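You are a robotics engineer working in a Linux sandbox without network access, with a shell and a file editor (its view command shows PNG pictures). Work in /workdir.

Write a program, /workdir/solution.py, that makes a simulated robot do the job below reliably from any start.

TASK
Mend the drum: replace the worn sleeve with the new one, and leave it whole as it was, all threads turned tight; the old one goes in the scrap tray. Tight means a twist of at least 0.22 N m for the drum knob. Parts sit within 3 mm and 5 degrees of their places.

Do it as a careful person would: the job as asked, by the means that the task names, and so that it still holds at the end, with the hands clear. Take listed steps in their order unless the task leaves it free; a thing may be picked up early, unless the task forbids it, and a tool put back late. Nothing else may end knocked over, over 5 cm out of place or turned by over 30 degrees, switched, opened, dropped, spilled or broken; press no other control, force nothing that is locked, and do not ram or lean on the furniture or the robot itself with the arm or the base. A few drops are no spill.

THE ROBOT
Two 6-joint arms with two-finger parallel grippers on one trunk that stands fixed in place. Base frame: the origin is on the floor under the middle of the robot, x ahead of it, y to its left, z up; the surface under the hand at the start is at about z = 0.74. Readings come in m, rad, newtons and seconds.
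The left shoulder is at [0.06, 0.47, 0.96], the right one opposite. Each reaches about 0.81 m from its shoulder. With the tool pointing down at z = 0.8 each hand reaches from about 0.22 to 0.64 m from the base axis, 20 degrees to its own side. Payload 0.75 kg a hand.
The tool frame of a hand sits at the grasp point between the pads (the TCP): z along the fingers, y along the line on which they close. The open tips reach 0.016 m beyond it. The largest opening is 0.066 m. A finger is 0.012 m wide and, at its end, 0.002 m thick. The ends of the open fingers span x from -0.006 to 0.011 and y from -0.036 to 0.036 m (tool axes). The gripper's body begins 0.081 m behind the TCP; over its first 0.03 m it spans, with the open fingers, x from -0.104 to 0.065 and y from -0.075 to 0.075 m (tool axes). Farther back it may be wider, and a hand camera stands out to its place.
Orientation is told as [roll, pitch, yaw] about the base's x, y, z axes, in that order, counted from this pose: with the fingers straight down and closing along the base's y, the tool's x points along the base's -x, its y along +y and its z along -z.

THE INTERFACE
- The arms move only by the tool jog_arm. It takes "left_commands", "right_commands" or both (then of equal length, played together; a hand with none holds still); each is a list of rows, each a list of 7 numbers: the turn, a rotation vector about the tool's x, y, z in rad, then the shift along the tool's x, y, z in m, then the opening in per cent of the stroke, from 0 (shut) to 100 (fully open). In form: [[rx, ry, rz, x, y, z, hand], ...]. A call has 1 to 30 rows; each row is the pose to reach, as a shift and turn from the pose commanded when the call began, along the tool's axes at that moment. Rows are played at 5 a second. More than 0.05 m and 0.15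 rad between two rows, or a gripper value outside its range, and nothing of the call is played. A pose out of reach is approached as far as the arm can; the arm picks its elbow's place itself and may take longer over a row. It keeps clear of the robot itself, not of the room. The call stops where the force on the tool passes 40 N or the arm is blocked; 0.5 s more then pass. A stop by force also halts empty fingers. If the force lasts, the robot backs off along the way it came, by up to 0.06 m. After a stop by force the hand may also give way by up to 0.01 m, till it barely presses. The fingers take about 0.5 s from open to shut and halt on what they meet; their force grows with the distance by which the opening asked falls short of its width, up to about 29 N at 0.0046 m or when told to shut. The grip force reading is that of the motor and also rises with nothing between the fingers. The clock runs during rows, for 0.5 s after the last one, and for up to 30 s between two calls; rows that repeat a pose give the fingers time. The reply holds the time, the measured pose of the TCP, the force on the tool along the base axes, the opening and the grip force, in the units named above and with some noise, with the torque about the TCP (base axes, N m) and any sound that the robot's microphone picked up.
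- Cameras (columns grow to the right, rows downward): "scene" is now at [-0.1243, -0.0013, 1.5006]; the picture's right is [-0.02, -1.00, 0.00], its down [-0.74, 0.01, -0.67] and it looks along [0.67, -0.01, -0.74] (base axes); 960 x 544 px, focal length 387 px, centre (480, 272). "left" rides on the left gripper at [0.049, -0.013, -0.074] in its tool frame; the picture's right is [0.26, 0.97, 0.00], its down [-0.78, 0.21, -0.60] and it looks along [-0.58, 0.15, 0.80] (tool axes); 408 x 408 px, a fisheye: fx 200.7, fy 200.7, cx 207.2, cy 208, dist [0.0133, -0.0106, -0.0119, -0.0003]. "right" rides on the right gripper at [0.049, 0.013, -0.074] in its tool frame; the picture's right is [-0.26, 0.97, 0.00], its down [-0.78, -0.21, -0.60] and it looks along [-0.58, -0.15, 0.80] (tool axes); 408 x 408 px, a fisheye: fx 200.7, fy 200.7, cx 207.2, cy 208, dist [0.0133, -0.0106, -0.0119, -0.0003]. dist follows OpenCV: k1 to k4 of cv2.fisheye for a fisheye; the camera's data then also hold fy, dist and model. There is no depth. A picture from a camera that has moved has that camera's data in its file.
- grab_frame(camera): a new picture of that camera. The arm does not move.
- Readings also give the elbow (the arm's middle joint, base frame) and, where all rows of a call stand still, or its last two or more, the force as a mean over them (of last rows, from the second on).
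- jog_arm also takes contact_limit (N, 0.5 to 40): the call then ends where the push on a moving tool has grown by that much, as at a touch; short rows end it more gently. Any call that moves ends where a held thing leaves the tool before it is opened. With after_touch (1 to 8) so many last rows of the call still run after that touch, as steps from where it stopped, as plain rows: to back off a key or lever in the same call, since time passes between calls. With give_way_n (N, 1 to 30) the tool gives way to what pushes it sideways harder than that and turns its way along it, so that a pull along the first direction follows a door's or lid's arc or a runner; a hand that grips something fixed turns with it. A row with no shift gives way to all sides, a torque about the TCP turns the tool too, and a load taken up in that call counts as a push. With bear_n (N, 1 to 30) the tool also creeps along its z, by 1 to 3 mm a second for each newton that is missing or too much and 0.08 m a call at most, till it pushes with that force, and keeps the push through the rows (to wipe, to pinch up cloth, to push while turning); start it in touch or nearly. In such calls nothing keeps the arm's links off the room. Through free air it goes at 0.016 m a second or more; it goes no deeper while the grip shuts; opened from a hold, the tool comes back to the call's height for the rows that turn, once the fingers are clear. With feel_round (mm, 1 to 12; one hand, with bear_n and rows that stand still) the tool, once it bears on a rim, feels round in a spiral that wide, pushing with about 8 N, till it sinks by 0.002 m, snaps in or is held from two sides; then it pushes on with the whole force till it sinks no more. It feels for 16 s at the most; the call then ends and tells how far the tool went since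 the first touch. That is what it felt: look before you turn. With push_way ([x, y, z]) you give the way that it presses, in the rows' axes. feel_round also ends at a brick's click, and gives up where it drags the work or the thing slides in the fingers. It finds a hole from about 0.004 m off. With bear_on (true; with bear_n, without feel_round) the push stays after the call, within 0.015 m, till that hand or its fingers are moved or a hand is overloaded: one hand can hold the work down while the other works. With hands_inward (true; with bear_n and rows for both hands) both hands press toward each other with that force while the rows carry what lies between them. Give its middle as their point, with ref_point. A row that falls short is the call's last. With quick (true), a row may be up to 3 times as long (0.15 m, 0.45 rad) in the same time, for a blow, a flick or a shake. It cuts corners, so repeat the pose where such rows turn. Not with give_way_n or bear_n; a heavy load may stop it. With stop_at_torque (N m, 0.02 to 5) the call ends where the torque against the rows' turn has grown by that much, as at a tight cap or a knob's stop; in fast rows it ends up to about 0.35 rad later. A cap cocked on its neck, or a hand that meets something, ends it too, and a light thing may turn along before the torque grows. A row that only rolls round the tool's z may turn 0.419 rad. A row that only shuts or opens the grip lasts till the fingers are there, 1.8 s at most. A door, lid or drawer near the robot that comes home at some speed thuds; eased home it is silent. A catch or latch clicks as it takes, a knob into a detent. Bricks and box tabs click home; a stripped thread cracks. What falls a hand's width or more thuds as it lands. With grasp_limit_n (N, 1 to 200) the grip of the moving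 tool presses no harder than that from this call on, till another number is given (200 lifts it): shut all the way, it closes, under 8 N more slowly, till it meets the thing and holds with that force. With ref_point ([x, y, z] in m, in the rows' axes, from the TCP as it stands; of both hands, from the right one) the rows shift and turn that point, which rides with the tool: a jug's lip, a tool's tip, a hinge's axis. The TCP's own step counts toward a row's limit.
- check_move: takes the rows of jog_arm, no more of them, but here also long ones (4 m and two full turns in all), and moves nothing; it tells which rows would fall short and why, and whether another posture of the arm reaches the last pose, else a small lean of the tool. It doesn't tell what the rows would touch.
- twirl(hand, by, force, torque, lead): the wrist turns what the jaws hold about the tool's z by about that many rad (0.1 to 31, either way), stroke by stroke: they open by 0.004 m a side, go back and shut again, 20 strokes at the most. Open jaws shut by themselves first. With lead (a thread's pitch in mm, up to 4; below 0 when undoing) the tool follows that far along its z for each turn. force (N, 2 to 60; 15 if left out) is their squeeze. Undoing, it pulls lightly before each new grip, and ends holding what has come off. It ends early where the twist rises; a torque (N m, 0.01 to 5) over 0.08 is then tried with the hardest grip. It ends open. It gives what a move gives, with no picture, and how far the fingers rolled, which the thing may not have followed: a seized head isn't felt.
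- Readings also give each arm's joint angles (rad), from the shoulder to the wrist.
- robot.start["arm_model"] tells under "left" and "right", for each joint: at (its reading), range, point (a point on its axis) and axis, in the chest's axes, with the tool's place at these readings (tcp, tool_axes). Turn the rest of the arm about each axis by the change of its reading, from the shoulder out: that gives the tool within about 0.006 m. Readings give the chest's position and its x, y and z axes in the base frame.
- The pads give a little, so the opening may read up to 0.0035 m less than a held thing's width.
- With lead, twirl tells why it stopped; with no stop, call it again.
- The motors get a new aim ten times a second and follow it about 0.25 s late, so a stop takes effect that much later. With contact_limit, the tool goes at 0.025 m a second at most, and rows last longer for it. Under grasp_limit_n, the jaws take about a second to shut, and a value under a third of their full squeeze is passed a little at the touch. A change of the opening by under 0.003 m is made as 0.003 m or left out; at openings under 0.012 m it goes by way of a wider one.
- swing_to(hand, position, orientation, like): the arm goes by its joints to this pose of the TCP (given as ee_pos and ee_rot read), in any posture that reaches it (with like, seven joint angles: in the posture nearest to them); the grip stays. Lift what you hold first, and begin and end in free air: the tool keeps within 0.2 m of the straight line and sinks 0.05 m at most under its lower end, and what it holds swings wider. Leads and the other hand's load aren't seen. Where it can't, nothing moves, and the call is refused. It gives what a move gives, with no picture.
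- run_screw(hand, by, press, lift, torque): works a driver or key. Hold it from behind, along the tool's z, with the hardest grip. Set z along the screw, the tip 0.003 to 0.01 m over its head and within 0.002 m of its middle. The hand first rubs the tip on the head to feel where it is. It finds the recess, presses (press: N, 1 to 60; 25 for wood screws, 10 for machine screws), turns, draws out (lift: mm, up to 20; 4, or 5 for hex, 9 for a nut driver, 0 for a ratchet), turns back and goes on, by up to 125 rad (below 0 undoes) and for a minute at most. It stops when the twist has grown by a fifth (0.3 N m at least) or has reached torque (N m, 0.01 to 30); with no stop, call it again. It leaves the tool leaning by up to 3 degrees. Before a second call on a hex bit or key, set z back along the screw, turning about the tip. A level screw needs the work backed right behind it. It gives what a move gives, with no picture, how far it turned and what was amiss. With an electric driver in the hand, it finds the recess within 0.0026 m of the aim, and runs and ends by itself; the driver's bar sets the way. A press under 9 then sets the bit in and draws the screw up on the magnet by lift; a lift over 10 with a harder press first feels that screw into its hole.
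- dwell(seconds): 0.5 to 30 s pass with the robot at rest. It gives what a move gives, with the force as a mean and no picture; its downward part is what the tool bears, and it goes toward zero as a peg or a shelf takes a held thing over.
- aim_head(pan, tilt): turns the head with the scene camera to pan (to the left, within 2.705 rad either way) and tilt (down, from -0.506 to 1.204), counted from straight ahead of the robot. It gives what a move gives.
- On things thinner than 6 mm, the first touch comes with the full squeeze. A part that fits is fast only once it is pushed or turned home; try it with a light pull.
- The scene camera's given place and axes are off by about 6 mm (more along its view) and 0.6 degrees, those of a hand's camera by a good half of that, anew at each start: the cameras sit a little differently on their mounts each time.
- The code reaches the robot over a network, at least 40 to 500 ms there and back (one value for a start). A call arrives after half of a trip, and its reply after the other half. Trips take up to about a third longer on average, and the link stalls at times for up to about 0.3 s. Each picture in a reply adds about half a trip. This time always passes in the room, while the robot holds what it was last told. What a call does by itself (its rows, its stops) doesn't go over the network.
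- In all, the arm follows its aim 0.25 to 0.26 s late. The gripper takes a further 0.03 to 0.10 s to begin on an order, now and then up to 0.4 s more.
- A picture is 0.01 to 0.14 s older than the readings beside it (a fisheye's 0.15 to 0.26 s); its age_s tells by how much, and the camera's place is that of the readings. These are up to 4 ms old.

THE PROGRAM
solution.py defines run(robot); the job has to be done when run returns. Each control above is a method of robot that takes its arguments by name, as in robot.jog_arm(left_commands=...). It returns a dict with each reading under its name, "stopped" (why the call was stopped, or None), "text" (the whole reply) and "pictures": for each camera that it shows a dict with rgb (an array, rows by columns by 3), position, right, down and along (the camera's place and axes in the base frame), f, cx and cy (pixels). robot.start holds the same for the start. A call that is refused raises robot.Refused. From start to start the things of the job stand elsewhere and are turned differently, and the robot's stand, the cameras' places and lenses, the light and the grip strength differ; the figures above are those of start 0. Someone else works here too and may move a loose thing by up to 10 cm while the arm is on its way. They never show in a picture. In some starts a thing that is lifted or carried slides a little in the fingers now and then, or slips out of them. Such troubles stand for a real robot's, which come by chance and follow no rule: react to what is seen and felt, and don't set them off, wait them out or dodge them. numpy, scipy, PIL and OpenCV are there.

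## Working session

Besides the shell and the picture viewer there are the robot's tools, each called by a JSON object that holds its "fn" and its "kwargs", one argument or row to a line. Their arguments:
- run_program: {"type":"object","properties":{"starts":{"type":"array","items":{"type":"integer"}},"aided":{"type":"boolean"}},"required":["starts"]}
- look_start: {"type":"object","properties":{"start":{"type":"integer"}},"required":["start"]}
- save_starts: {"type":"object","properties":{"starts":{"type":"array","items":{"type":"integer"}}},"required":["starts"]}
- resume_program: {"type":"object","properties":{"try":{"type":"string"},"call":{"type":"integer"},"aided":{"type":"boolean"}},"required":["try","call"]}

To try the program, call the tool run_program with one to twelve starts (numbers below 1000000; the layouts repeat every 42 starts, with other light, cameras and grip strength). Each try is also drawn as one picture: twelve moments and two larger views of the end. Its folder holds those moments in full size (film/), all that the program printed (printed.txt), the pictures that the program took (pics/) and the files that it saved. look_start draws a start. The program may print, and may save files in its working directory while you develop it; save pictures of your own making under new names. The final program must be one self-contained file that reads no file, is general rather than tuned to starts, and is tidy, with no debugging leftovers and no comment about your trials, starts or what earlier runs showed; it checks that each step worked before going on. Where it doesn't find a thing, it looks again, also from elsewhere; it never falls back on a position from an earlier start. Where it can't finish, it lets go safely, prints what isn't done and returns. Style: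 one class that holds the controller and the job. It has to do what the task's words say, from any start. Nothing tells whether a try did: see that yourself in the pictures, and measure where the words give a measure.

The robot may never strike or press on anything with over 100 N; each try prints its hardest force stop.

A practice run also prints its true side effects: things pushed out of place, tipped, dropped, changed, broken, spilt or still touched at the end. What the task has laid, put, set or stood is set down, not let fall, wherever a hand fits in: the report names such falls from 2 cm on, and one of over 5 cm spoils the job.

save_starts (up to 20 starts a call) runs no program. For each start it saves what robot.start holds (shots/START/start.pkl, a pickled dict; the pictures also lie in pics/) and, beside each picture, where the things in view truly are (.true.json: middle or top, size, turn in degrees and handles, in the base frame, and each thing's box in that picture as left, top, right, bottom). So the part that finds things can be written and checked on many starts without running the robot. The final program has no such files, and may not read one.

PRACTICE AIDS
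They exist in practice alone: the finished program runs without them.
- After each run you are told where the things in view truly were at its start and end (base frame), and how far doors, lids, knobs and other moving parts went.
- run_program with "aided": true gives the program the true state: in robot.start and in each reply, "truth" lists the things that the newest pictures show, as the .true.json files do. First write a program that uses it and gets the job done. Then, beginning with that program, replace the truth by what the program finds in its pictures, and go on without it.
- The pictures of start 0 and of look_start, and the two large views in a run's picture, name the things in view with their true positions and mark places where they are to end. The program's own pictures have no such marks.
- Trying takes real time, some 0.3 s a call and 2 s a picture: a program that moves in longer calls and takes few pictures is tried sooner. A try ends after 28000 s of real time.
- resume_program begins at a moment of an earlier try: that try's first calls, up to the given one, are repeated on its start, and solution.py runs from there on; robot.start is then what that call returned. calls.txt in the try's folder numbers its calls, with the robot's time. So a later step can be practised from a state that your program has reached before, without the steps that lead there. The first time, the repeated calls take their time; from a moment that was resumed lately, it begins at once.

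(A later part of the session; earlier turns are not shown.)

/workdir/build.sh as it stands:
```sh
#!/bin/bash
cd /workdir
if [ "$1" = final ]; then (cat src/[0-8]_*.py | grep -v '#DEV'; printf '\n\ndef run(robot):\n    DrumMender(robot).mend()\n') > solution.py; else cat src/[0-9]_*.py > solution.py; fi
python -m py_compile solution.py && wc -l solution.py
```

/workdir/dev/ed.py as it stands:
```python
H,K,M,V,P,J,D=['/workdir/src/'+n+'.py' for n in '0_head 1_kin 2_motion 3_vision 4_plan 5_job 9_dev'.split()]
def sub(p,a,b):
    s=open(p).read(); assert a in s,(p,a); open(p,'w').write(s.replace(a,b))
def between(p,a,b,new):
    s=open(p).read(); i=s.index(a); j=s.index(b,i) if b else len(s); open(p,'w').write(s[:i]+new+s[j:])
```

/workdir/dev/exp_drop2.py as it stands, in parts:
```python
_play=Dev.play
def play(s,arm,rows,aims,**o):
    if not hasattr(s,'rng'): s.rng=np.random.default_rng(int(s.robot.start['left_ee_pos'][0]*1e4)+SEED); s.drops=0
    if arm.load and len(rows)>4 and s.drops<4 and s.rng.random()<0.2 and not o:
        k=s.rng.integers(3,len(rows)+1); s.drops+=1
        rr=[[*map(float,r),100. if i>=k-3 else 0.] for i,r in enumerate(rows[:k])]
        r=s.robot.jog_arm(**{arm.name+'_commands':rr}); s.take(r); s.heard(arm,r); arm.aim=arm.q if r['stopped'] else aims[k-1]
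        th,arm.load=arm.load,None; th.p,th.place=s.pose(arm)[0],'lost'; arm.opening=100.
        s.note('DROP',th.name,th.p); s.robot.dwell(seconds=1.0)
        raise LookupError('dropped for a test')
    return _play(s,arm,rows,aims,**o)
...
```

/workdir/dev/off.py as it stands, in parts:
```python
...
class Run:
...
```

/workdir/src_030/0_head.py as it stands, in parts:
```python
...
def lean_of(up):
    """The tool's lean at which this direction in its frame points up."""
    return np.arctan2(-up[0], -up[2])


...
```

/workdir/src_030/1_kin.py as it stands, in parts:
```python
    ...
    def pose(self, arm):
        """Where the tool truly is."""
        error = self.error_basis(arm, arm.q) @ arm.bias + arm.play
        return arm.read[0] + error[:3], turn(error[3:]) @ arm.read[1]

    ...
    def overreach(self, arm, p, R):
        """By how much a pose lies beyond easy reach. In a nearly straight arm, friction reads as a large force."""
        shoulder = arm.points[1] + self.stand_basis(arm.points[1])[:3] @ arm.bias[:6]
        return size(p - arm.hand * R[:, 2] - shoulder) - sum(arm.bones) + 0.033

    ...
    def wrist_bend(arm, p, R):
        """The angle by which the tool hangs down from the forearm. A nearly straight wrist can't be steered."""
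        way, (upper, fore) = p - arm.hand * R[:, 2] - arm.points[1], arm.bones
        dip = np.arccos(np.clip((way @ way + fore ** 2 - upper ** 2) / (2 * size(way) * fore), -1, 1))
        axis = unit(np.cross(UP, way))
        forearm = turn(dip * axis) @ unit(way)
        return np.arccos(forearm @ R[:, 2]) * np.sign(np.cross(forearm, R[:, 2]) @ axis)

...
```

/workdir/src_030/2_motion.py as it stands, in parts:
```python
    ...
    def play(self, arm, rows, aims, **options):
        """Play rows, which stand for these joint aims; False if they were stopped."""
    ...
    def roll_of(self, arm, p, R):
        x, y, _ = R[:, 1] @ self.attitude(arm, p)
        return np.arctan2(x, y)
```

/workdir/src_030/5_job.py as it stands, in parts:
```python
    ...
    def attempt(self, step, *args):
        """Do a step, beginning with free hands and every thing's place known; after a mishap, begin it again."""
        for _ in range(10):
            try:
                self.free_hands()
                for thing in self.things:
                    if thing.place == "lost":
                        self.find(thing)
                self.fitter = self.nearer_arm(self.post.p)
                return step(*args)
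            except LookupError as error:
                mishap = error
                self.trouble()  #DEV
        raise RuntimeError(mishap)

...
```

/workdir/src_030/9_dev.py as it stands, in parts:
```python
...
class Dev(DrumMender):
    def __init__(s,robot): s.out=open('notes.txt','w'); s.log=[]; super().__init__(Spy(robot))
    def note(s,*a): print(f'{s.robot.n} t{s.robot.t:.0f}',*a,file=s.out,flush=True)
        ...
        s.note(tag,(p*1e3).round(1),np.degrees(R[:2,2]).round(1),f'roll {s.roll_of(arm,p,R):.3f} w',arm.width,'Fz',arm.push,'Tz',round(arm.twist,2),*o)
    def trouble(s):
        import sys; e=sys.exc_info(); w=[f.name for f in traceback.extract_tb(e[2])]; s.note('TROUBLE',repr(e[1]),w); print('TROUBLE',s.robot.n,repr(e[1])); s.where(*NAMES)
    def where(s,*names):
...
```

```bash
cd /workdir; cp solution.py dev/solution_030.py; rm -rf src_030; cp -r src src_030; ls runs/030_start62; du -sh runs; cat /tmp/sm.py
```

```text
calls.txt
film
film.png
pics
printed.txt
solution.py
938M	runs
import re,glob,sys
for f in sorted(glob.glob('runs/%s_*/notes.txt'%sys.argv[1])):
    t=open(f).read()
    lag=[float(a)-float(b) for a,b in re.findall(r'screw (\S+) due (\S+)',t)]
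    print(f[5:-10],'lag %.1f'%max(lag or [0]),'crack',min(map(float,re.findall(r'crack.*Tz (\S+)',t) or [0])),'pull',re.findall(r'pull (\S+ \S+)',t),'wind',[' '.join('%.0f'%(100*float(x)) for x in w.split()[1:]) for w in re.findall(r'wind \[([^\]]*)',t)],'work',t.count(' work '))
    for l in t.split('\n'):
        if re.search('RESYNC|REFLY|TROUBLE|passed its|left the tool|heard',l): print('    ',l[:170])
```

View /workdir/runs/030_start62/film.png

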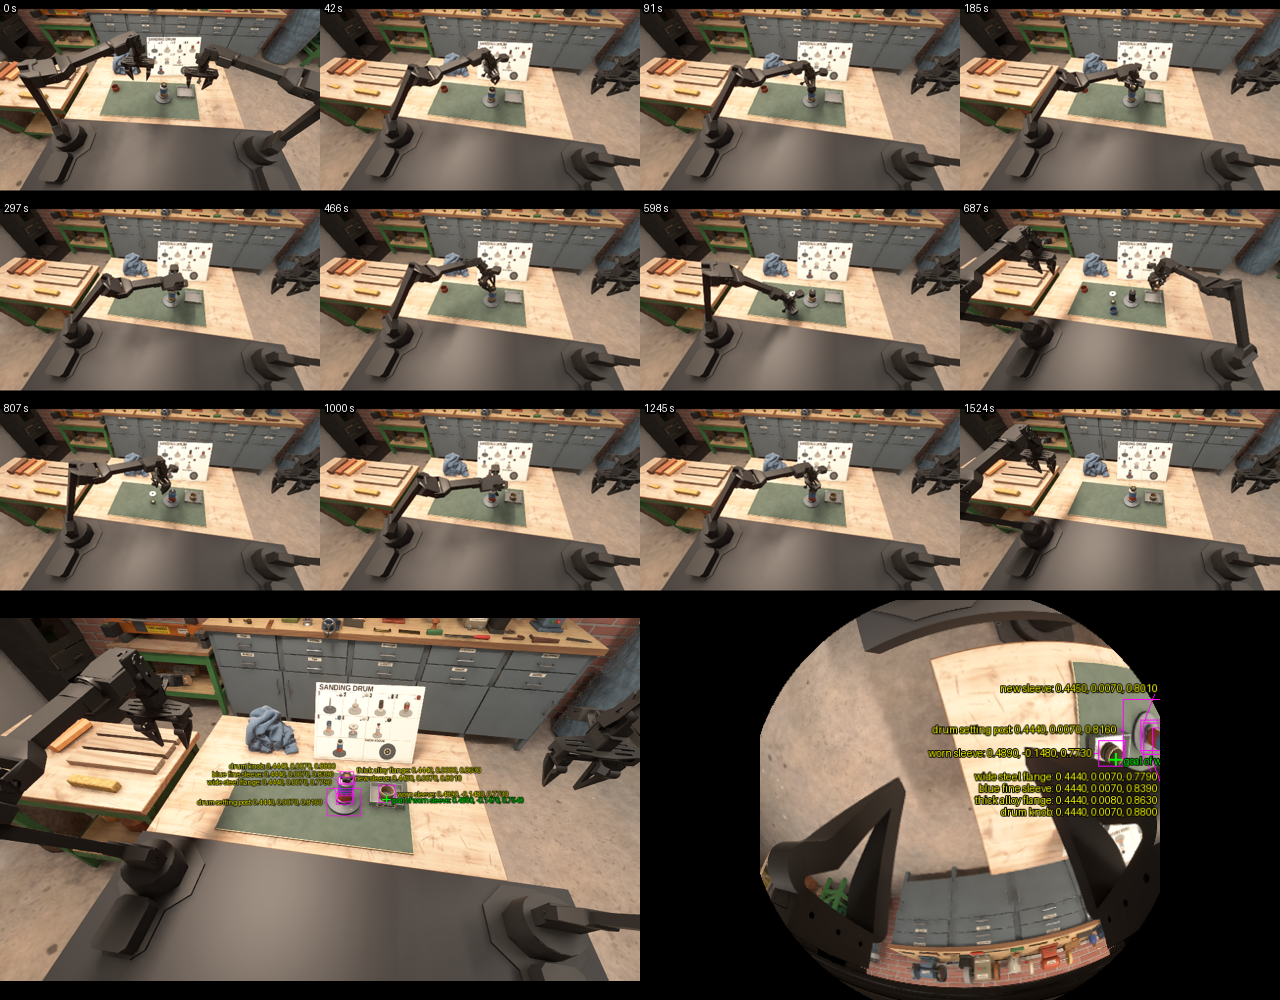

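```bash
cd /workdir; python - <<'E'
exec(open('dev/ed.py').read())
sub(J,"""                mishap = error
""","""                mishap = error
                print(f"Beginning the step again, as {error}.")
""")
sub(D,"; print('TROUBLE',s.robot.n,repr(e[1]))","")
E
rm -rf runs/030*/pics; ./build.sh; python -c "print([1008+l for l in (10,20,24,28,31,39,23,3,19,36)])"
```

```text
1369 solution.py
[1018, 1028, 1032, 1036, 1039, 1047, 1031, 1011, 1027, 1044]
```

{"fn": "run_program", "kwargs": {
  "starts": [1018,1028,1032,1036,1039,1047,1031,1011,1027,1044],
  "aided": true
}}

```text
start 1018: the program ran to its end; ended at 1244 s after 736 calls; force stops 0; side effects: none; picture: runs/031_start1018/film.png
truly, at the start (base frame, m): drum setting post middle [0.499, 0.081, 0.816], turned -67.0 degrees; wide steel flange middle [0.499, 0.081, 0.779], turned -67.0 degrees; new sleeve middle [0.459, 0.265, 0.769], turned -44.0 degrees; blue fine sleeve middle [0.499, 0.081, 0.839], turned -67.0 degrees; thick alloy flange middle [0.499, 0.081, 0.864], turned -67.0 degrees; drum knob middle [0.499, 0.081, 0.88], turned -67.0 degrees; worn sleeve middle [0.499, 0.081, 0.801], turned -67.0 degrees; scrap tray top [0.466, -0.141, 0.754], turned -92.0 degrees; sanding drum parts board middle [0.413, 0.111, 0.745], turned -92.0 degrees; scrap tray middle [0.466, -0.141, 0.764], turned -92.0 degrees
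truly, at the end (base frame, m): drum setting post middle [0.509, 0.075, 0.816], turned -73.0 degrees; wide steel flange middle [0.509, 0.075, 0.779], turned -73.0 degrees; new sleeve middle [0.51, 0.075, 0.801], turned -68.0 degrees; blue fine sleeve middle [0.51, 0.076, 0.839], turned -73.0 degrees; thick alloy flange middle [0.509, 0.075, 0.863], turned -68.0 degrees; drum knob middle [0.509, 0.075, 0.88], turned 97.0 degrees; worn sleeve middle [0.466, -0.142, 0.773], turned -96.0 degrees; scrap tray top [0.466, -0.141, 0.754], turned -92.0 degrees
The drum is mended, and the worn sleeve is in the scrap tray.

start 1028: the program ran to its end; ended at 1175 s after 781 calls; force stops 0; side effects: none; picture: runs/031_start1028/film.png
truly, at the start (base frame, m): drum setting post middle [0.438, 0.013, 0.816], turned -58.0 degrees; wide steel flange middle [0.438, 0.013, 0.779], turned -58.0 degrees; new sleeve middle [0.489, 0.385, 0.769], turned 28.0 degrees; blue fine sleeve middle [0.438, 0.013, 0.839], turned -58.0 degrees; thick alloy flange middle [0.438, 0.013, 0.864], turned -58.0 degrees; drum knob middle [0.438, 0.013, 0.88], turned -58.0 degrees; worn sleeve middle [0.438, 0.013, 0.801], turned -58.0 degrees; scrap tray top [0.488, -0.147, 0.754], turned -90.0 degrees; scrap tray middle [0.488, -0.147, 0.764], turned -90.0 degrees; sanding drum parts board middle [0.426, 0.103, 0.745], turned -90.0 degrees
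truly, at the end (base frame, m): drum setting post middle [0.442, 0.008, 0.816], turned -59.0 degrees; wide steel flange middle [0.442, 0.008, 0.779], turned -58.0 degrees; new sleeve middle [0.443, 0.008, 0.801], turned -12.0 degrees; blue fine sleeve middle [0.443, 0.008, 0.839], turned -57.0 degrees; thick alloy flange middle [0.442, 0.008, 0.863], turned -66.0 degrees; drum knob middle [0.442, 0.008, 0.88], turned 160.0 degrees; worn sleeve middle [0.488, -0.149, 0.773], turned -94.0 degrees; scrap tray top [0.488, -0.147, 0.754], turned -90.0 degrees
The drum is mended, and the worn sleeve is in the scrap tray.

start 1032: the program ran to its end; ended at 1247 s after 733 calls; force stops 0; side effects: none; picture: runs/031_start1032/film.png
truly, at the start (base frame, m): drum setting post middle [0.478, 0.08, 0.816], turned -34.0 degrees; wide steel flange middle [0.478, 0.08, 0.779], turned -34.0 degrees; new sleeve middle [0.573, 0.242, 0.769], turned -31.0 degrees; blue fine sleeve middle [0.478, 0.08, 0.839], turned -34.0 degrees; thick alloy flange middle [0.478, 0.08, 0.864], turned -34.0 degrees; drum knob middle [0.478, 0.08, 0.88], turned -34.0 degrees; worn sleeve middle [0.478, 0.08, 0.801], turned -34.0 degrees; scrap tray top [0.523, -0.142, 0.754], turned -91.0 degrees; scrap tray middle [0.523, -0.142, 0.764], turned -91.0 degrees; sanding drum parts board middle [0.468, 0.109, 0.745], turned -91.0 degrees
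truly, at the end (base frame, m): drum setting post middle [0.486, 0.073, 0.816], turned -34.0 degrees; wide steel flange middle [0.486, 0.073, 0.779], turned -33.0 degrees; new sleeve middle [0.486, 0.074, 0.801], turned -55.0 degrees; blue fine sleeve middle [0.487, 0.073, 0.839], turned -31.0 degrees; thick alloy flange middle [0.486, 0.073, 0.863], turned -31.0 degrees; drum knob middle [0.486, 0.073, 0.88], turned 174.0 degrees; worn sleeve middle [0.521, -0.143, 0.773], turned -71.0 degrees; scrap tray top [0.523, -0.143, 0.754], turned -91.0 degrees
The drum is mended, and the worn sleeve is in the scrap tray.

start 1036: the program ran to its end; ended at 1234 s after 776 calls; force stops 0; side effects: none; picture: runs/031_start1036/film.png
truly, at the start (base frame, m): drum setting post middle [0.446, 0.02, 0.816], turned -121.0 degrees; wide steel flange middle [0.446, 0.02, 0.779], turned -121.0 degrees; new sleeve middle [0.512, 0.213, 0.769], turned -13.0 degrees; blue fine sleeve middle [0.446, 0.02, 0.839], turned -121.0 degrees; thick alloy flange middle [0.446, 0.02, 0.864], turned -121.0 degrees; drum knob middle [0.446, 0.02, 0.88], turned -121.0 degrees; worn sleeve middle [0.446, 0.02, 0.801], turned -121.0 degrees; scrap tray top [0.486, -0.141, 0.754], turned -89.0 degrees; scrap tray middle [0.486, -0.141, 0.764], turned -89.0 degrees; sanding drum parts board middle [0.421, 0.108, 0.745], turned -89.0 degrees
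truly, at the end (base frame, m): drum setting post middle [0.452, 0.012, 0.816], turned -122.0 degrees; wide steel flange middle [0.452, 0.012, 0.779], turned -124.0 degrees; new sleeve middle [0.453, 0.011, 0.801], turned -44.0 degrees; blue fine sleeve middle [0.453, 0.011, 0.839], turned -128.0 degrees; thick alloy flange middle [0.452, 0.011, 0.863], turned -122.0 degrees; drum knob middle [0.452, 0.012, 0.88], turned 98.0 degrees; worn sleeve middle [0.488, -0.141, 0.773], turned -153.0 degrees; scrap tray top [0.486, -0.141, 0.754], turned -89.0 degrees
The drum is mended, and the worn sleeve is in the scrap tray.

start 1039: the program ran to its end; ended at 1398 s after 784 calls; force stops 0; side effects: none; picture: runs/031_start1039/film.png
truly, at the start (base frame, m): drum setting post middle [0.549, 0.166, 0.816], turned -135.0 degrees; wide steel flange middle [0.549, 0.166, 0.779], turned -135.0 degrees; new sleeve middle [0.417, 0.332, 0.769], turned -126.0 degrees; blue fine sleeve middle [0.549, 0.166, 0.839], turned -135.0 degrees; thick alloy flange middle [0.549, 0.166, 0.864], turned -135.0 degrees; drum knob middle [0.549, 0.166, 0.88], turned -135.0 degrees; worn sleeve middle [0.549, 0.166, 0.801], turned -135.0 degrees; scrap tray top [0.529, -0.148, 0.754], turned -90.0 degrees; scrap tray middle [0.529, -0.148, 0.764], turned -90.0 degrees; sanding drum parts board middle [0.47, 0.102, 0.745], turned -90.0 degrees
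truly, at the end (base frame, m): drum setting post middle [0.554, 0.168, 0.816], turned -133.0 degrees; wide steel flange middle [0.554, 0.168, 0.779], turned -133.0 degrees; new sleeve middle [0.554, 0.168, 0.801], turned -138.0 degrees; blue fine sleeve middle [0.555, 0.168, 0.839], turned -134.0 degrees; thick alloy flange middle [0.554, 0.168, 0.863], turned -134.0 degrees; drum knob middle [0.554, 0.168, 0.88], turned 62.0 degrees; worn sleeve middle [0.531, -0.148, 0.773], turned 179.0 degrees; scrap tray top [0.53, -0.148, 0.754], turned -90.0 degrees
Beginning the step again, as the hand did not get to its place.
The drum is mended, and the worn sleeve is in the scrap tray.

start 1047: the program ran to its end; ended at 958 s after 575 calls; force stops 0; side effects: none; picture: runs/031_start1047/film.png
truly, at the start (base frame, m): drum setting post middle [0.457, -0.066, 0.816], turned -111.0 degrees; wide steel flange middle [0.457, -0.066, 0.779], turned -111.0 degrees; new sleeve middle [0.526, 0.264, 0.769], turned -118.0 degrees; blue fine sleeve middle [0.457, -0.066, 0.839], turned -111.0 degrees; thick alloy flange middle [0.457, -0.066, 0.864], turned -111.0 degrees; drum knob middle [0.457, -0.066, 0.88], turned -111.0 degrees; worn sleeve middle [0.457, -0.066, 0.801], turned -111.0 degrees; scrap tray top [0.502, -0.23, 0.754], turned -91.0 degrees; sanding drum parts board middle [0.447, 0.021, 0.745], turned -91.0 degrees; scrap tray middle [0.502, -0.23, 0.764], turned -91.0 degrees
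truly, at the end (base frame, m): drum setting post middle [0.457, -0.069, 0.816], turned -114.0 degrees; wide steel flange middle [0.456, -0.069, 0.779], turned -114.0 degrees; rubber drum core middle [0.456, -0.069, 0.82], turned -114.0 degrees; new sleeve middle [0.457, -0.069, 0.801], turned -172.0 degrees; blue fine sleeve middle [0.456, -0.069, 0.839], turned -114.0 degrees; thick alloy flange middle [0.457, -0.069, 0.863], turned -118.0 degrees; drum knob middle [0.457, -0.069, 0.88], turned -38.0 degrees; worn sleeve middle [0.503, -0.232, 0.773], turned -129.0 degrees; scrap tray top [0.503, -0.23, 0.754], turned -91.0 degrees; scrap tray middle [0.503, -0.23, 0.764], turned -91.0 degrees
Beginning the step again, as the fingers missed the knob.
The drum is mended, and the worn sleeve is in the scrap tray.

start 1031: the program ran to its end; ended at 837 s after 544 calls; force stops 0; side effects: none; picture: runs/031_start1031/film.png
truly, at the start (base frame, m): drum setting post middle [0.35, 0.005, 0.816], turned -131.0 degrees; wide steel flange middle [0.35, 0.005, 0.779], turned -131.0 degrees; new sleeve middle [0.43, 0.236, 0.769], turned 156.0 degrees; blue fine sleeve middle [0.35, 0.005, 0.839], turned -131.0 degrees; thick alloy flange middle [0.35, 0.005, 0.864], turned -131.0 degrees; drum knob middle [0.35, 0.005, 0.88], turned -131.0 degrees; worn sleeve middle [0.35, 0.005, 0.801], turned -131.0 degrees; scrap tray top [0.41, -0.249, 0.754], turned -92.0 degrees; sanding drum parts board middle [0.36, 0.004, 0.745], turned -92.0 degrees; scrap tray middle [0.41, -0.249, 0.764], turned -92.0 degrees; sanding drum leaflet middle [0.677, -0.093, 0.873], turned -84.0 degrees
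truly, at the end (base frame, m): drum setting post middle [0.352, 0.001, 0.816], turned -131.0 degrees; wide steel flange middle [0.352, 0.001, 0.779], turned -132.0 degrees; new sleeve middle [0.352, 0.001, 0.801], turned 130.0 degrees; blue fine sleeve middle [0.352, 0.001, 0.839], turned -134.0 degrees; thick alloy flange middle [0.352, 0.001, 0.863], turned -139.0 degrees; drum knob middle [0.352, 0.001, 0.88], turned -43.0 degrees; worn sleeve middle [0.409, -0.25, 0.773], turned 131.0 degrees; scrap tray top [0.41, -0.249, 0.754], turned -92.0 degrees; scrap tray middle [0.41, -0.249, 0.764], turned -92.0 degrees
The drum is mended, and the worn sleeve is in the scrap tray.

start 1011: the program ran to its end; ended at 702 s after 511 calls; force stops 0; side effects: none; picture: runs/031_start1011/film.png
truly, at the start (base frame, m): drum setting post middle [0.394, -0.072, 0.816], turned -137.0 degrees; wide steel flange middle [0.394, -0.072, 0.779], turned -137.0 degrees; new sleeve middle [0.409, 0.084, 0.769], turned 117.0 degrees; blue fine sleeve middle [0.394, -0.072, 0.839], turned -137.0 degrees; thick alloy flange middle [0.394, -0.072, 0.864], turned -137.0 degrees; drum knob middle [0.394, -0.072, 0.88], turned -137.0 degrees; worn sleeve middle [0.394, -0.072, 0.801], turned -137.0 degrees; scrap tray top [0.468, -0.267, 0.754], turned -90.0 degrees; scrap tray middle [0.468, -0.267, 0.764], turned -90.0 degrees; sanding drum parts board middle [0.408, -0.017, 0.745], turned -90.0 degrees
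truly, at the end (base frame, m): drum setting post middle [0.396, -0.068, 0.816], turned -138.0 degrees; wide steel flange middle [0.396, -0.068, 0.779], turned -139.0 degrees; rubber drum core middle [0.396, -0.068, 0.82], turned -139.0 degrees; new sleeve middle [0.397, -0.068, 0.801], turned 83.0 degrees; blue fine sleeve middle [0.397, -0.068, 0.839], turned -138.0 degrees; thick alloy flange middle [0.397, -0.068, 0.863], turned -139.0 degrees; drum knob middle [0.396, -0.068, 0.88], turned -36.0 degrees; worn sleeve middle [0.469, -0.266, 0.773], turned -161.0 degrees; scrap tray top [0.469, -0.267, 0.754], turned -90.0 degrees; scrap tray middle [0.469, -0.267, 0.764], turned -90.0 degrees
The drum is mended, and the worn sleeve is in the scrap tray.

start 1027: the program ran to its end; ended at 660 s after 520 calls; force stops 0; side effects: none; picture: runs/031_start1027/film.png
truly, at the start (base frame, m): drum setting post middle [0.321, 0.095, 0.816], turned -108.0 degrees; wide steel flange middle [0.321, 0.095, 0.779], turned -108.0 degrees; new sleeve middle [0.425, 0.316, 0.769], turned -44.0 degrees; blue fine sleeve middle [0.321, 0.095, 0.839], turned -108.0 degrees; thick alloy flange middle [0.321, 0.095, 0.864], turned -108.0 degrees; drum knob middle [0.321, 0.095, 0.88], turned -108.0 degrees; worn sleeve middle [0.321, 0.095, 0.801], turned -108.0 degrees; scrap tray top [0.394, -0.065, 0.754], turned -88.0 degrees; scrap tray middle [0.394, -0.065, 0.764], turned -88.0 degrees; sanding drum parts board middle [0.326, 0.183, 0.745], turned -88.0 degrees; sanding drum leaflet middle [0.639, 0.004, 0.873], turned -93.0 degrees
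truly, at the end (base frame, m): drum setting post middle [0.324, 0.092, 0.816], turned -108.0 degrees; wide steel flange middle [0.323, 0.092, 0.779], turned -109.0 degrees; new sleeve middle [0.323, 0.092, 0.801], turned -77.0 degrees; blue fine sleeve middle [0.323, 0.092, 0.839], turned -110.0 degrees; thick alloy flange middle [0.323, 0.092, 0.863], turned -102.0 degrees; drum knob middle [0.324, 0.092, 0.88], turned -23.0 degrees; worn sleeve middle [0.392, -0.068, 0.773], turned -117.0 degrees; scrap tray top [0.394, -0.065, 0.754], turned -88.0 degrees; sanding drum parts board middle [0.327, 0.182, 0.745], turned -88.0 degrees
The drum is mended, and the worn sleeve is in the scrap tray.

start 1044: the program ran to its end; ended at 826 s after 511 calls; force stops 0; side effects: none; picture: runs/031_start1044/film.png
truly, at the start (base frame, m): drum setting post middle [0.407, 0.057, 0.816], turned -82.0 degrees; wide steel flange middle [0.407, 0.057, 0.779], turned -82.0 degrees; new sleeve middle [0.395, 0.196, 0.769], turned 59.0 degrees; blue fine sleeve middle [0.407, 0.057, 0.839], turned -82.0 degrees; thick alloy flange middle [0.407, 0.057, 0.864], turned -82.0 degrees; drum knob middle [0.407, 0.057, 0.88], turned -82.0 degrees; worn sleeve middle [0.407, 0.057, 0.801], turned -82.0 degrees; scrap tray top [0.562, 0.189, 0.754], turned 71.0 degrees; scrap tray middle [0.562, 0.189, 0.764], turned 71.0 degrees; sanding drum parts board middle [0.458, 0.1, 0.745], turned -90.0 degrees
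truly, at the end (base frame, m): drum setting post middle [0.409, 0.056, 0.816], turned -84.0 degrees; wide steel flange middle [0.408, 0.056, 0.779], turned -84.0 degrees; new sleeve middle [0.408, 0.056, 0.801], turned 47.0 degrees; blue fine sleeve middle [0.408, 0.056, 0.839], turned -86.0 degrees; thick alloy flange middle [0.409, 0.056, 0.863], turned -85.0 degrees; drum knob middle [0.409, 0.056, 0.88], turned -134.0 degrees; worn sleeve middle [0.563, 0.189, 0.773], turned -62.0 degrees; scrap tray top [0.562, 0.189, 0.754], turned 71.0 degrees
The drum is mended, and the worn sleeve is in the scrap tray.
```

```bash
cd /workdir; python /tmp/sm.py 031; for r in 031_start1047 031_start1039; do grep -n -B7 -A5 TROUBLE runs/$r/notes.txt | cut -c1-190; done
```

```text
031_start1011 lag 1.4 crack -0.07 pull ['7.61 4.5'] wind ['9 40 52 77'] work 13
031_start1018 lag 1.4 crack -0.23 pull ['8.73 4.3'] wind ['15 47 53'] work 18
031_start1027 lag 1.7 crack -0.06 pull ['7.87 4.9'] wind ['11 39 50 70'] work 14
031_start1028 lag 1.4 crack -0.17 pull ['8.54 0.3', '9.15 8.2'] wind ['32 39 61 71'] work 18
031_start1031 lag 1.1 crack -0.08 pull ['7.62 6.1'] wind ['24 54 64'] work 11
031_start1032 lag 1.4 crack -0.17 pull ['8.41 7.9'] wind ['5 16 14 11 18 13 20 23 15', '16 40 53 74'] work 17
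031_start1036 lag 2.0 crack -0.27 pull ['8.14 0.4', '8.74 0.3', '8.94 10.1'] wind ['13 39 47 61'] work 15
031_start1039 lag 0.6 crack -0.2 pull ['8.21 12.4'] wind ['22 38 68 69'] work 13
     73 t120 TROUBLE LookupError('the hand did not get to its place') ['attempt', 'unscrew', 'seize_knob', 'settle']
031_start1044 lag 1.7 crack -0.09 pull ['8.15 0.8', '9.19 5.6'] wind ['19 39 44 62 72'] work 14
031_start1047 lag 2.0 crack -0.09 pull ['8.04 8.5'] wind ['12 14 39 53 72'] work 15
     471 t794 TROUBLE LookupError('the fingers missed the knob') ['attempt', 'screw', 'seize_knob']
156-440 t737   pic84 m0.57 knob [449.2 -56.8 885.5] q0.86 true [0.458, -0.067, 0.885] -162.0 0
157-448 t752 screw 4.6 due 3.4 [449.2 -57.6 891.7] [ 0.2 -0.6] roll -2.583 w 0.0351 Fz 3.8 Tz 0.06
158-453 t760   pic85 m0.75 post [449.8 -57.1 759.8] q0.72 true [0.458, -0.067, 0.816] -112.0 0
159-453 t760   pic85 m0.75 knob [449.2 -56.8 884.3] q0.82 true [0.458, -0.067, 0.884] -42.0 0
160-461 t774 screw 4.0 due 2.4 [449.4 -58.  894.5] [ 0.2 -0. ] roll -2.592 w 0.0351 Fz 7.3 Tz 0.06
161-465 t780   pic86 m0.59 post [450.  -57.2 759.7] q0.75 true [0.458, -0.067, 0.816] -112.0 0
162-465 t780   pic86 m0.59 knob [449.4 -56.9 883.3] q0.82 true [0.458, -0.067, 0.883] 78.0 0
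163:471 t794 TROUBLE LookupError('the fingers missed the knob') ['attempt', 'screw', 'seize_knob']
164-472 t794 TRUTH post [0.456, -0.07, 0.816] -113.0 0; scrap tray [0.502, -0.23, 0.764] -91.0 0; knob [0.456, -0.07, 0.883] 78.0 0; flange [0.455, -0.071, 0.864] -116.0 2; blue sleeve [0.45
165-477 t805   pic87 m0.36 post [448.2 -60.4 758.2] q0.79 true [0.456, -0.07, 0.816] -113.0 0
166-477 t805   pic87 m0.36 knob [448.  -60.5 881.5] q1.00 true [0.456, -0.07, 0.883] 78.0 0
167-480 t809   pic88 m0.12 post [447.5 -60.2 759.2] q0.72 true [0.456, -0.07, 0.816] -113.0 0
168-480 t809   pic88 m0.12 knob [447.3 -60.2 882.5] q0.94 true [0.456, -0.07, 0.883] 78.0 0
15-42 t72   pic9 m0.22 knob [540.6 161.5 882. ] q0.89 true [0.549, 0.166, 0.88] -119.0 0
16-50 t83 crack [540.7 162.5 896.5] [ 5.3 -8. ] roll -0.324 w 0.0352 Fz 19.3 Tz -0.13
17-55 t93   pic10 m0.22 post [541.4 162.1 762.4] q0.75 true [0.549, 0.166, 0.816] -135.0 0
18-55 t93   pic10 m0.22 knob [540.9 162.1 882.2] q0.91 true [0.549, 0.166, 0.88] -60.0 0
19-63 t104 crack [540.1 164.1 892.8] [ 4.5 -7.8] roll -0.334 w 0.0352 Fz 18.5 Tz -0.1
20-68 t114   pic11 m0.23 post [541.7 162.2 761.8] q0.76 true [0.549, 0.166, 0.816] -135.0 0
21-68 t114   pic11 m0.23 knob [541.3 162.1 882. ] q0.87 true [0.549, 0.166, 0.881] 0.0 0
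22:73 t120 TROUBLE LookupError('the hand did not get to its place') ['attempt', 'unscrew', 'seize_knob', 'settle']
23-74 t120 TRUTH post [0.549, 0.166, 0.816] -135.0 0; scrap tray [0.529, -0.148, 0.764] -90.0 0; knob [0.549, 0.166, 0.881] 0.0 0; flange [0.55, 0.166, 0.864] -135.0 0; blue sleeve [0.55, 0.
24-78 t125   pic12 m0.55 post [542.  161.6 761.6] q0.82 true [0.549, 0.166, 0.816] -135.0 0
25-78 t125   pic12 m0.55 knob [542.4 161.1 879.9] q0.94 true [0.549, 0.166, 0.881] 0.0 0
26-81 t129   pic13 m0.41 post [541.9 162.2 761.5] q0.74 true [0.549, 0.166, 0.816] -135.0 0
27-81 t129   pic13 m0.41 knob [541.7 162.1 881.2] q0.96 true [0.549, 0.166, 0.881] 0.0 0
```

```bash
cd /workdir; sed -n 448,473p runs/031_start1047/calls.txt | tr '\n' ';'; echo; sed -n 55,74p runs/031_start1039/calls.txt| tr '\n' ';'; echo; ls -la runs/031_start1047 runs/031_start1039 | grep pkl; python - <<'E'
exec(open('/workdir/dev/off.py').read())
np.set_printoptions(precision=3)
for n,ks in (('031_start1047',(83,84,85,86)),('031_start1039',(9,10,11))):
    r=Run(n)
    for k in ks:
        nm,q,(p,R),w=r.L[k]['arm']; A=[a for a in r.B.arms if a.name==nm][0]
        print(n,k,nm,q,p,'roll',r.B.roll_of(A,p,R),'over',r.B.overreach(A,p,R),'bend',r.B.wrist_bend(A,p,R),'lean',lean_of(R[2]))
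    print(A.limits.T)
E
grep -h -B3 "TROUBLE" runs/026_start65/notes.txt runs/026_start81/notes.txt | cut -c1-170
```

```text
448 752.2 s jog_arm;449 753.5 s jog_arm;450 755.1 s jog_arm;451 758.3 s jog_arm;452 759.8 s dwell;453 760.3 s grab_frame;454 761.9 s jog_arm;455 763.1 s jog_arm;456 764.4 s jog_arm;457 765.8 s jog_arm;458 767.3 s jog_arm;459 768.7 s jog_arm;460 770.3 s jog_arm;461 773.5 s jog_arm;462 774.9 s jog_arm;463 778.1 s jog_arm;464 779.7 s dwell;465 780.2 s grab_frame;466 782.1 s jog_arm;467 783.3 s jog_arm;468 784.7 s jog_arm;469 786.1 s jog_arm;470 787.8 s jog_arm;471 793.7 s jog_arm;472 794.2 s grab_frame;473 795.8 s jog_arm;
55 93.5 s grab_frame;56 94.7 s jog_arm;57 95.9 s jog_arm;58 97.1 s jog_arm;59 98.1 s jog_arm;60 99.3 s jog_arm;61 101.1 s jog_arm;62 102.7 s jog_arm;63 104.2 s jog_arm;64 107.4 s jog_arm;65 109.0 s jog_arm;66 112.5 s jog_arm;67 113.8 s dwell;68 114.1 s grab_frame;69 115.5 s jog_arm;70 116.8 s jog_arm;71 117.8 s jog_arm;72 119.0 s jog_arm;73 120.3 s jog_arm;74 120.6 s grab_frame;
-rw-r--r--   1 agent agent 74458188 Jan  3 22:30 log.pkl
-rw-r--r--   1 agent agent 58355355 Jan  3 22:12 log.pkl
031_start1047 83 right [ 0.804  0.84   0.837 -0.01   1.433 -1.636] [ 0.456 -0.063  0.884] roll 1.6404835074502258 over 0.00222012014685688 bend 1.4342174649134418 lean -0.011004951457219771
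031_start1047 84 right [ 0.805  0.837  0.856 -0.011  1.418 -1.641] [ 0.454 -0.063  0.881] roll 1.6462407456558867 over 0.0004518119143687993 bend 1.4189261108843345 lean -0.012005401506811699
031_start1047 85 right [ 0.803  0.825  0.814 -0.007  1.45  -1.647] [ 0.458 -0.06   0.9  ] roll 1.6496405854606147 over 0.004458546830616833 bend 1.4504465220674028 lean -0.010014060517911918
031_start1047 86 right [ 0.805  0.842  0.843 -0.009  1.427 -1.634] [ 0.455 -0.062  0.882] roll 1.6386959707591444 over 0.0017326507174441896 bend 1.4281107580219483 lean -0.010004206193403262
[[-3.054 -1.815  0.035 -3.054 -1.833 -3.054]
 [ 3.054  1.222  3.107  3.054  2.199  3.054]]
031_start1039 9 left [ 0.523  0.774  0.956  0.096  1.275 -0.537] [0.55  0.166 0.889] roll -0.4840344298149361 over -0.009880684805759127 bend 1.2750360227764947 lean 0.16701180237009303
031_start1039 10 left [ 0.524  0.767  0.968  0.1    1.27  -0.559] [0.548 0.166 0.889] roll -0.5033056086975095 over -0.011297175996468872 bend 1.2701837722971008 lean 0.16801187037128779
031_start1039 11 left [ 0.521  0.77   0.962  0.098  1.277 -0.552] [0.549 0.167 0.889] roll -0.4971473515547761 over -0.010571357549476162 bend 1.2774897741417266 lean 0.16401578661254468
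[[-3.054 -1.815  0.035 -3.054 -1.833 -3.054]
 [ 3.054  1.222  3.107  3.054  2.199  3.054]]
24 t42   pic7 m0.70 knob [353.5  -1.3 880.1] q0.94 true [0.35, 0.005, 0.88] -131.0 0
29 t48   pic8 m0.42 post [352.6  -1.5 760. ] q0.68 true [0.35, 0.005, 0.816] -131.0 0
29 t48   pic8 m0.42 knob [352.3  -1.9 880.2] q0.96 true [0.35, 0.005, 0.88] -131.0 0
35 t56 TROUBLE LookupError('the fingers missed the knob') ['attempt', 'unscrew', 'seize_knob']
--
462 t672 screw 6.8 due 5.4 [351.9  -4.1 893.9] [0.2 0.1] roll -2.587 w 0.0353 Fz 6.4 Tz 0.08
467 t679   pic89 m0.61 post [352.1  -3.1 760.5] q0.69 true [0.349, 0.005, 0.816] -131.0 0
467 t679   pic89 m0.61 knob [351.8  -2.9 886.6] q0.94 true [0.349, 0.005, 0.886] 89.0 0
472 t685 TROUBLE LookupError('the hand did not get to its place') ['attempt', 'screw', 'seize_knob', 'settle']
--
567 t812 screw 1.7 due -0.1 [353.6  -1.7 892.9] [0.1 0.5] roll -2.590 w 0.0353 Fz 19.9 Tz 0.04
571 t818   pic97 m0.42 post [353.3  -1.6 760.4] q0.75 true [0.35, 0.006, 0.816] -131.0 0
571 t818   pic97 m0.42 knob [353.1  -1.4 881.4] q0.85 true [0.35, 0.006, 0.881] -31.0 0
577 t830 TROUBLE LookupError('the fingers missed the knob') ['attempt', 'screw', 'seize_knob']
--
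432 t573 screw 3.7 due 2.4 [454.1 -47.4 894.4] [-0.  -0.2] roll -2.585 w 0.0351 Fz 13.7 Tz 0.09
436 t578   pic87 m0.56 post [454.6 -46.4 760.1] q0.76 true [0.457, -0.066, 0.816] -111.0 0
436 t578   pic87 m0.56 knob [454.  -46.  883.6] q0.87 true [0.457, -0.066, 0.883] 79.0 0
441 t584 TROUBLE LookupError('the hand did not get to its place') ['attempt', 'screw', 'seize_knob', 'settle']
```

```bash
cd /workdir; python - <<'E'
exec(open('dev/ed.py').read())
sub(D,"    def trouble(s):","""    def play(s,arm,rows,aims,**o):
        a0=arm.aim.copy()
        try: return super().play(arm,rows,aims,**o)
        finally: print(s.robot.n,f't{s.robot.t:.1f}',arm.name[0],len(rows),'row',(np.array(rows[-1])*1e3).round(),'a0',(a0*1e3).round(),'aim',(aims[-1]*1e3).round(),'aim-q',((aims[-1]-arm.q)*1e3).round(),'p',(s.pose(arm)[0]*1e3).round(1),'w',arm.width,'F',s.robot.last[arm.name+'_wrist_force'],s.robot.last['stopped'] or '',file=s.plays,flush=True)
    def settle(s,arm,p,R,within=0.001):
        print('settle',(p*1e3).round(1),file=s.plays); super().settle(arm,p,R,within)
    def trouble(s):""")
sub(D,"s.log=[];","s.log=[]; s.plays=open('plays.txt','w');")
E
rm -rf runs/031*/pics runs/031*/log.pkl; ./build.sh
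```

```text
1375 solution.py
```

{"fn": "run_program", "kwargs": {
  "starts": [1047,65,81,1039],
  "aided": true
}}

```text
start 1047: the program ran to its end; ended at 903 s after 535 calls; force stops 0; side effects: none; picture: runs/032_start1047/film.png
truly, at the start (base frame, m): drum setting post middle [0.457, -0.066, 0.816], turned -111.0 degrees; wide steel flange middle [0.457, -0.066, 0.779], turned -111.0 degrees; new sleeve middle [0.526, 0.264, 0.769], turned -118.0 degrees; blue fine sleeve middle [0.457, -0.066, 0.839], turned -111.0 degrees; thick alloy flange middle [0.457, -0.066, 0.864], turned -111.0 degrees; drum knob middle [0.457, -0.066, 0.88], turned -111.0 degrees; worn sleeve middle [0.457, -0.066, 0.801], turned -111.0 degrees; scrap tray top [0.502, -0.23, 0.754], turned -91.0 degrees; sanding drum parts board middle [0.447, 0.021, 0.745], turned -91.0 degrees; scrap tray middle [0.502, -0.23, 0.764], turned -91.0 degrees
truly, at the end (base frame, m): drum setting post middle [0.457, -0.064, 0.816], turned -111.0 degrees; wide steel flange middle [0.457, -0.064, 0.779], turned -110.0 degrees; rubber drum core middle [0.457, -0.064, 0.82], turned -109.0 degrees; new sleeve middle [0.458, -0.064, 0.801], turned -171.0 degrees; blue fine sleeve middle [0.457, -0.064, 0.839], turned -110.0 degrees; thick alloy flange middle [0.457, -0.064, 0.863], turned -117.0 degrees; drum knob middle [0.457, -0.064, 0.88], turned -54.0 degrees; worn sleeve middle [0.502, -0.229, 0.773], turned -126.0 degrees; scrap tray top [0.503, -0.23, 0.754], turned -91.0 degrees; scrap tray middle [0.503, -0.23, 0.764], turned -91.0 degrees
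The drum is mended, and the worn sleeve is in the scrap tray.

start 65: the program ran to its end; ended at 792 s after 553 calls; force stops 0; side effects: none; picture: runs/032_start65/film.png
truly, at the start (base frame, m): drum setting post middle [0.35, 0.005, 0.816], turned -131.0 degrees; wide steel flange middle [0.35, 0.005, 0.779], turned -131.0 degrees; new sleeve middle [0.43, 0.236, 0.769], turned 156.0 degrees; blue fine sleeve middle [0.35, 0.005, 0.839], turned -131.0 degrees; thick alloy flange middle [0.35, 0.005, 0.864], turned -131.0 degrees; drum knob middle [0.35, 0.005, 0.88], turned -131.0 degrees; worn sleeve middle [0.35, 0.005, 0.801], turned -131.0 degrees; scrap tray top [0.41, -0.249, 0.754], turned -92.0 degrees; scrap tray middle [0.41, -0.249, 0.764], turned -92.0 degrees; sanding drum parts board middle [0.36, 0.004, 0.745], turned -92.0 degrees; sanding drum leaflet middle [0.677, -0.093, 0.873], turned -84.0 degrees
truly, at the end (base frame, m): drum setting post middle [0.352, 0.008, 0.816], turned -131.0 degrees; wide steel flange middle [0.353, 0.008, 0.779], turned -120.0 degrees; rubber drum core middle [0.352, 0.008, 0.82], turned -117.0 degrees; new sleeve middle [0.352, 0.008, 0.801], turned 89.0 degrees; blue fine sleeve middle [0.352, 0.008, 0.839], turned -81.0 degrees; thick alloy flange middle [0.352, 0.008, 0.863], turned -109.0 degrees; drum knob middle [0.352, 0.008, 0.88], turned -26.0 degrees; worn sleeve middle [0.411, -0.247, 0.773], turned -148.0 degrees; scrap tray top [0.41, -0.248, 0.754], turned -92.0 degrees; scrap tray middle [0.41, -0.248, 0.764], turned -92.0 degrees
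The drum is mended, and the worn sleeve is in the scrap tray.

start 81: the program ran to its end; ended at 693 s after 531 calls; force stops 0; side effects: none; picture: runs/032_start81/film.png
truly, at the start (base frame, m): drum setting post middle [0.457, -0.066, 0.816], turned -111.0 degrees; wide steel flange middle [0.457, -0.066, 0.779], turned -111.0 degrees; new sleeve middle [0.526, 0.264, 0.769], turned -118.0 degrees; blue fine sleeve middle [0.457, -0.066, 0.839], turned -111.0 degrees; thick alloy flange middle [0.457, -0.066, 0.864], turned -111.0 degrees; drum knob middle [0.457, -0.066, 0.88], turned -111.0 degrees; worn sleeve middle [0.457, -0.066, 0.801], turned -111.0 degrees; scrap tray top [0.502, -0.23, 0.754], turned -91.0 degrees; sanding drum parts board middle [0.447, 0.021, 0.745], turned -91.0 degrees; scrap tray middle [0.502, -0.23, 0.764], turned -91.0 degrees
truly, at the end (base frame, m): drum setting post middle [0.459, -0.064, 0.816], turned -111.0 degrees; wide steel flange middle [0.459, -0.064, 0.779], turned -109.0 degrees; rubber drum core middle [0.459, -0.064, 0.82], turned -106.0 degrees; new sleeve middle [0.459, -0.064, 0.801], turned -170.0 degrees; blue fine sleeve middle [0.459, -0.064, 0.839], turned -110.0 degrees; thick alloy flange middle [0.46, -0.064, 0.863], turned -112.0 degrees; drum knob middle [0.459, -0.064, 0.88], turned -36.0 degrees; worn sleeve middle [0.501, -0.229, 0.773], turned -127.0 degrees; scrap tray top [0.503, -0.23, 0.754], turned -91.0 degrees; scrap tray middle [0.503, -0.23, 0.764], turned -91.0 degrees
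The drum is mended, and the worn sleeve is in the scrap tray.

start 1039: the program ran to its end; ended at 1532 s after 888 calls; force stops 0; side effects: none; picture: runs/032_start1039/film.png
truly, at the start (base frame, m): drum setting post middle [0.549, 0.166, 0.816], turned -135.0 degrees; wide steel flange middle [0.549, 0.166, 0.779], turned -135.0 degrees; new sleeve middle [0.417, 0.332, 0.769], turned -126.0 degrees; blue fine sleeve middle [0.549, 0.166, 0.839], turned -135.0 degrees; thick alloy flange middle [0.549, 0.166, 0.864], turned -135.0 degrees; drum knob middle [0.549, 0.166, 0.88], turned -135.0 degrees; worn sleeve middle [0.549, 0.166, 0.801], turned -135.0 degrees; scrap tray top [0.529, -0.148, 0.754], turned -90.0 degrees; scrap tray middle [0.529, -0.148, 0.764], turned -90.0 degrees; sanding drum parts board middle [0.47, 0.102, 0.745], turned -90.0 degrees
truly, at the end (base frame, m): drum setting post middle [0.555, 0.163, 0.816], turned -137.0 degrees; wide steel flange middle [0.555, 0.164, 0.779], turned -137.0 degrees; new sleeve middle [0.554, 0.163, 0.801], turned -139.0 degrees; blue fine sleeve middle [0.555, 0.163, 0.839], turned -137.0 degrees; thick alloy flange middle [0.555, 0.163, 0.863], turned -141.0 degrees; drum knob middle [0.555, 0.163, 0.88], turned 103.0 degrees; worn sleeve middle [0.53, -0.15, 0.773], turned 177.0 degrees; scrap tray top [0.53, -0.148, 0.754], turned -90.0 degrees
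The drum is mended, and the worn sleeve is in the scrap tray.
```

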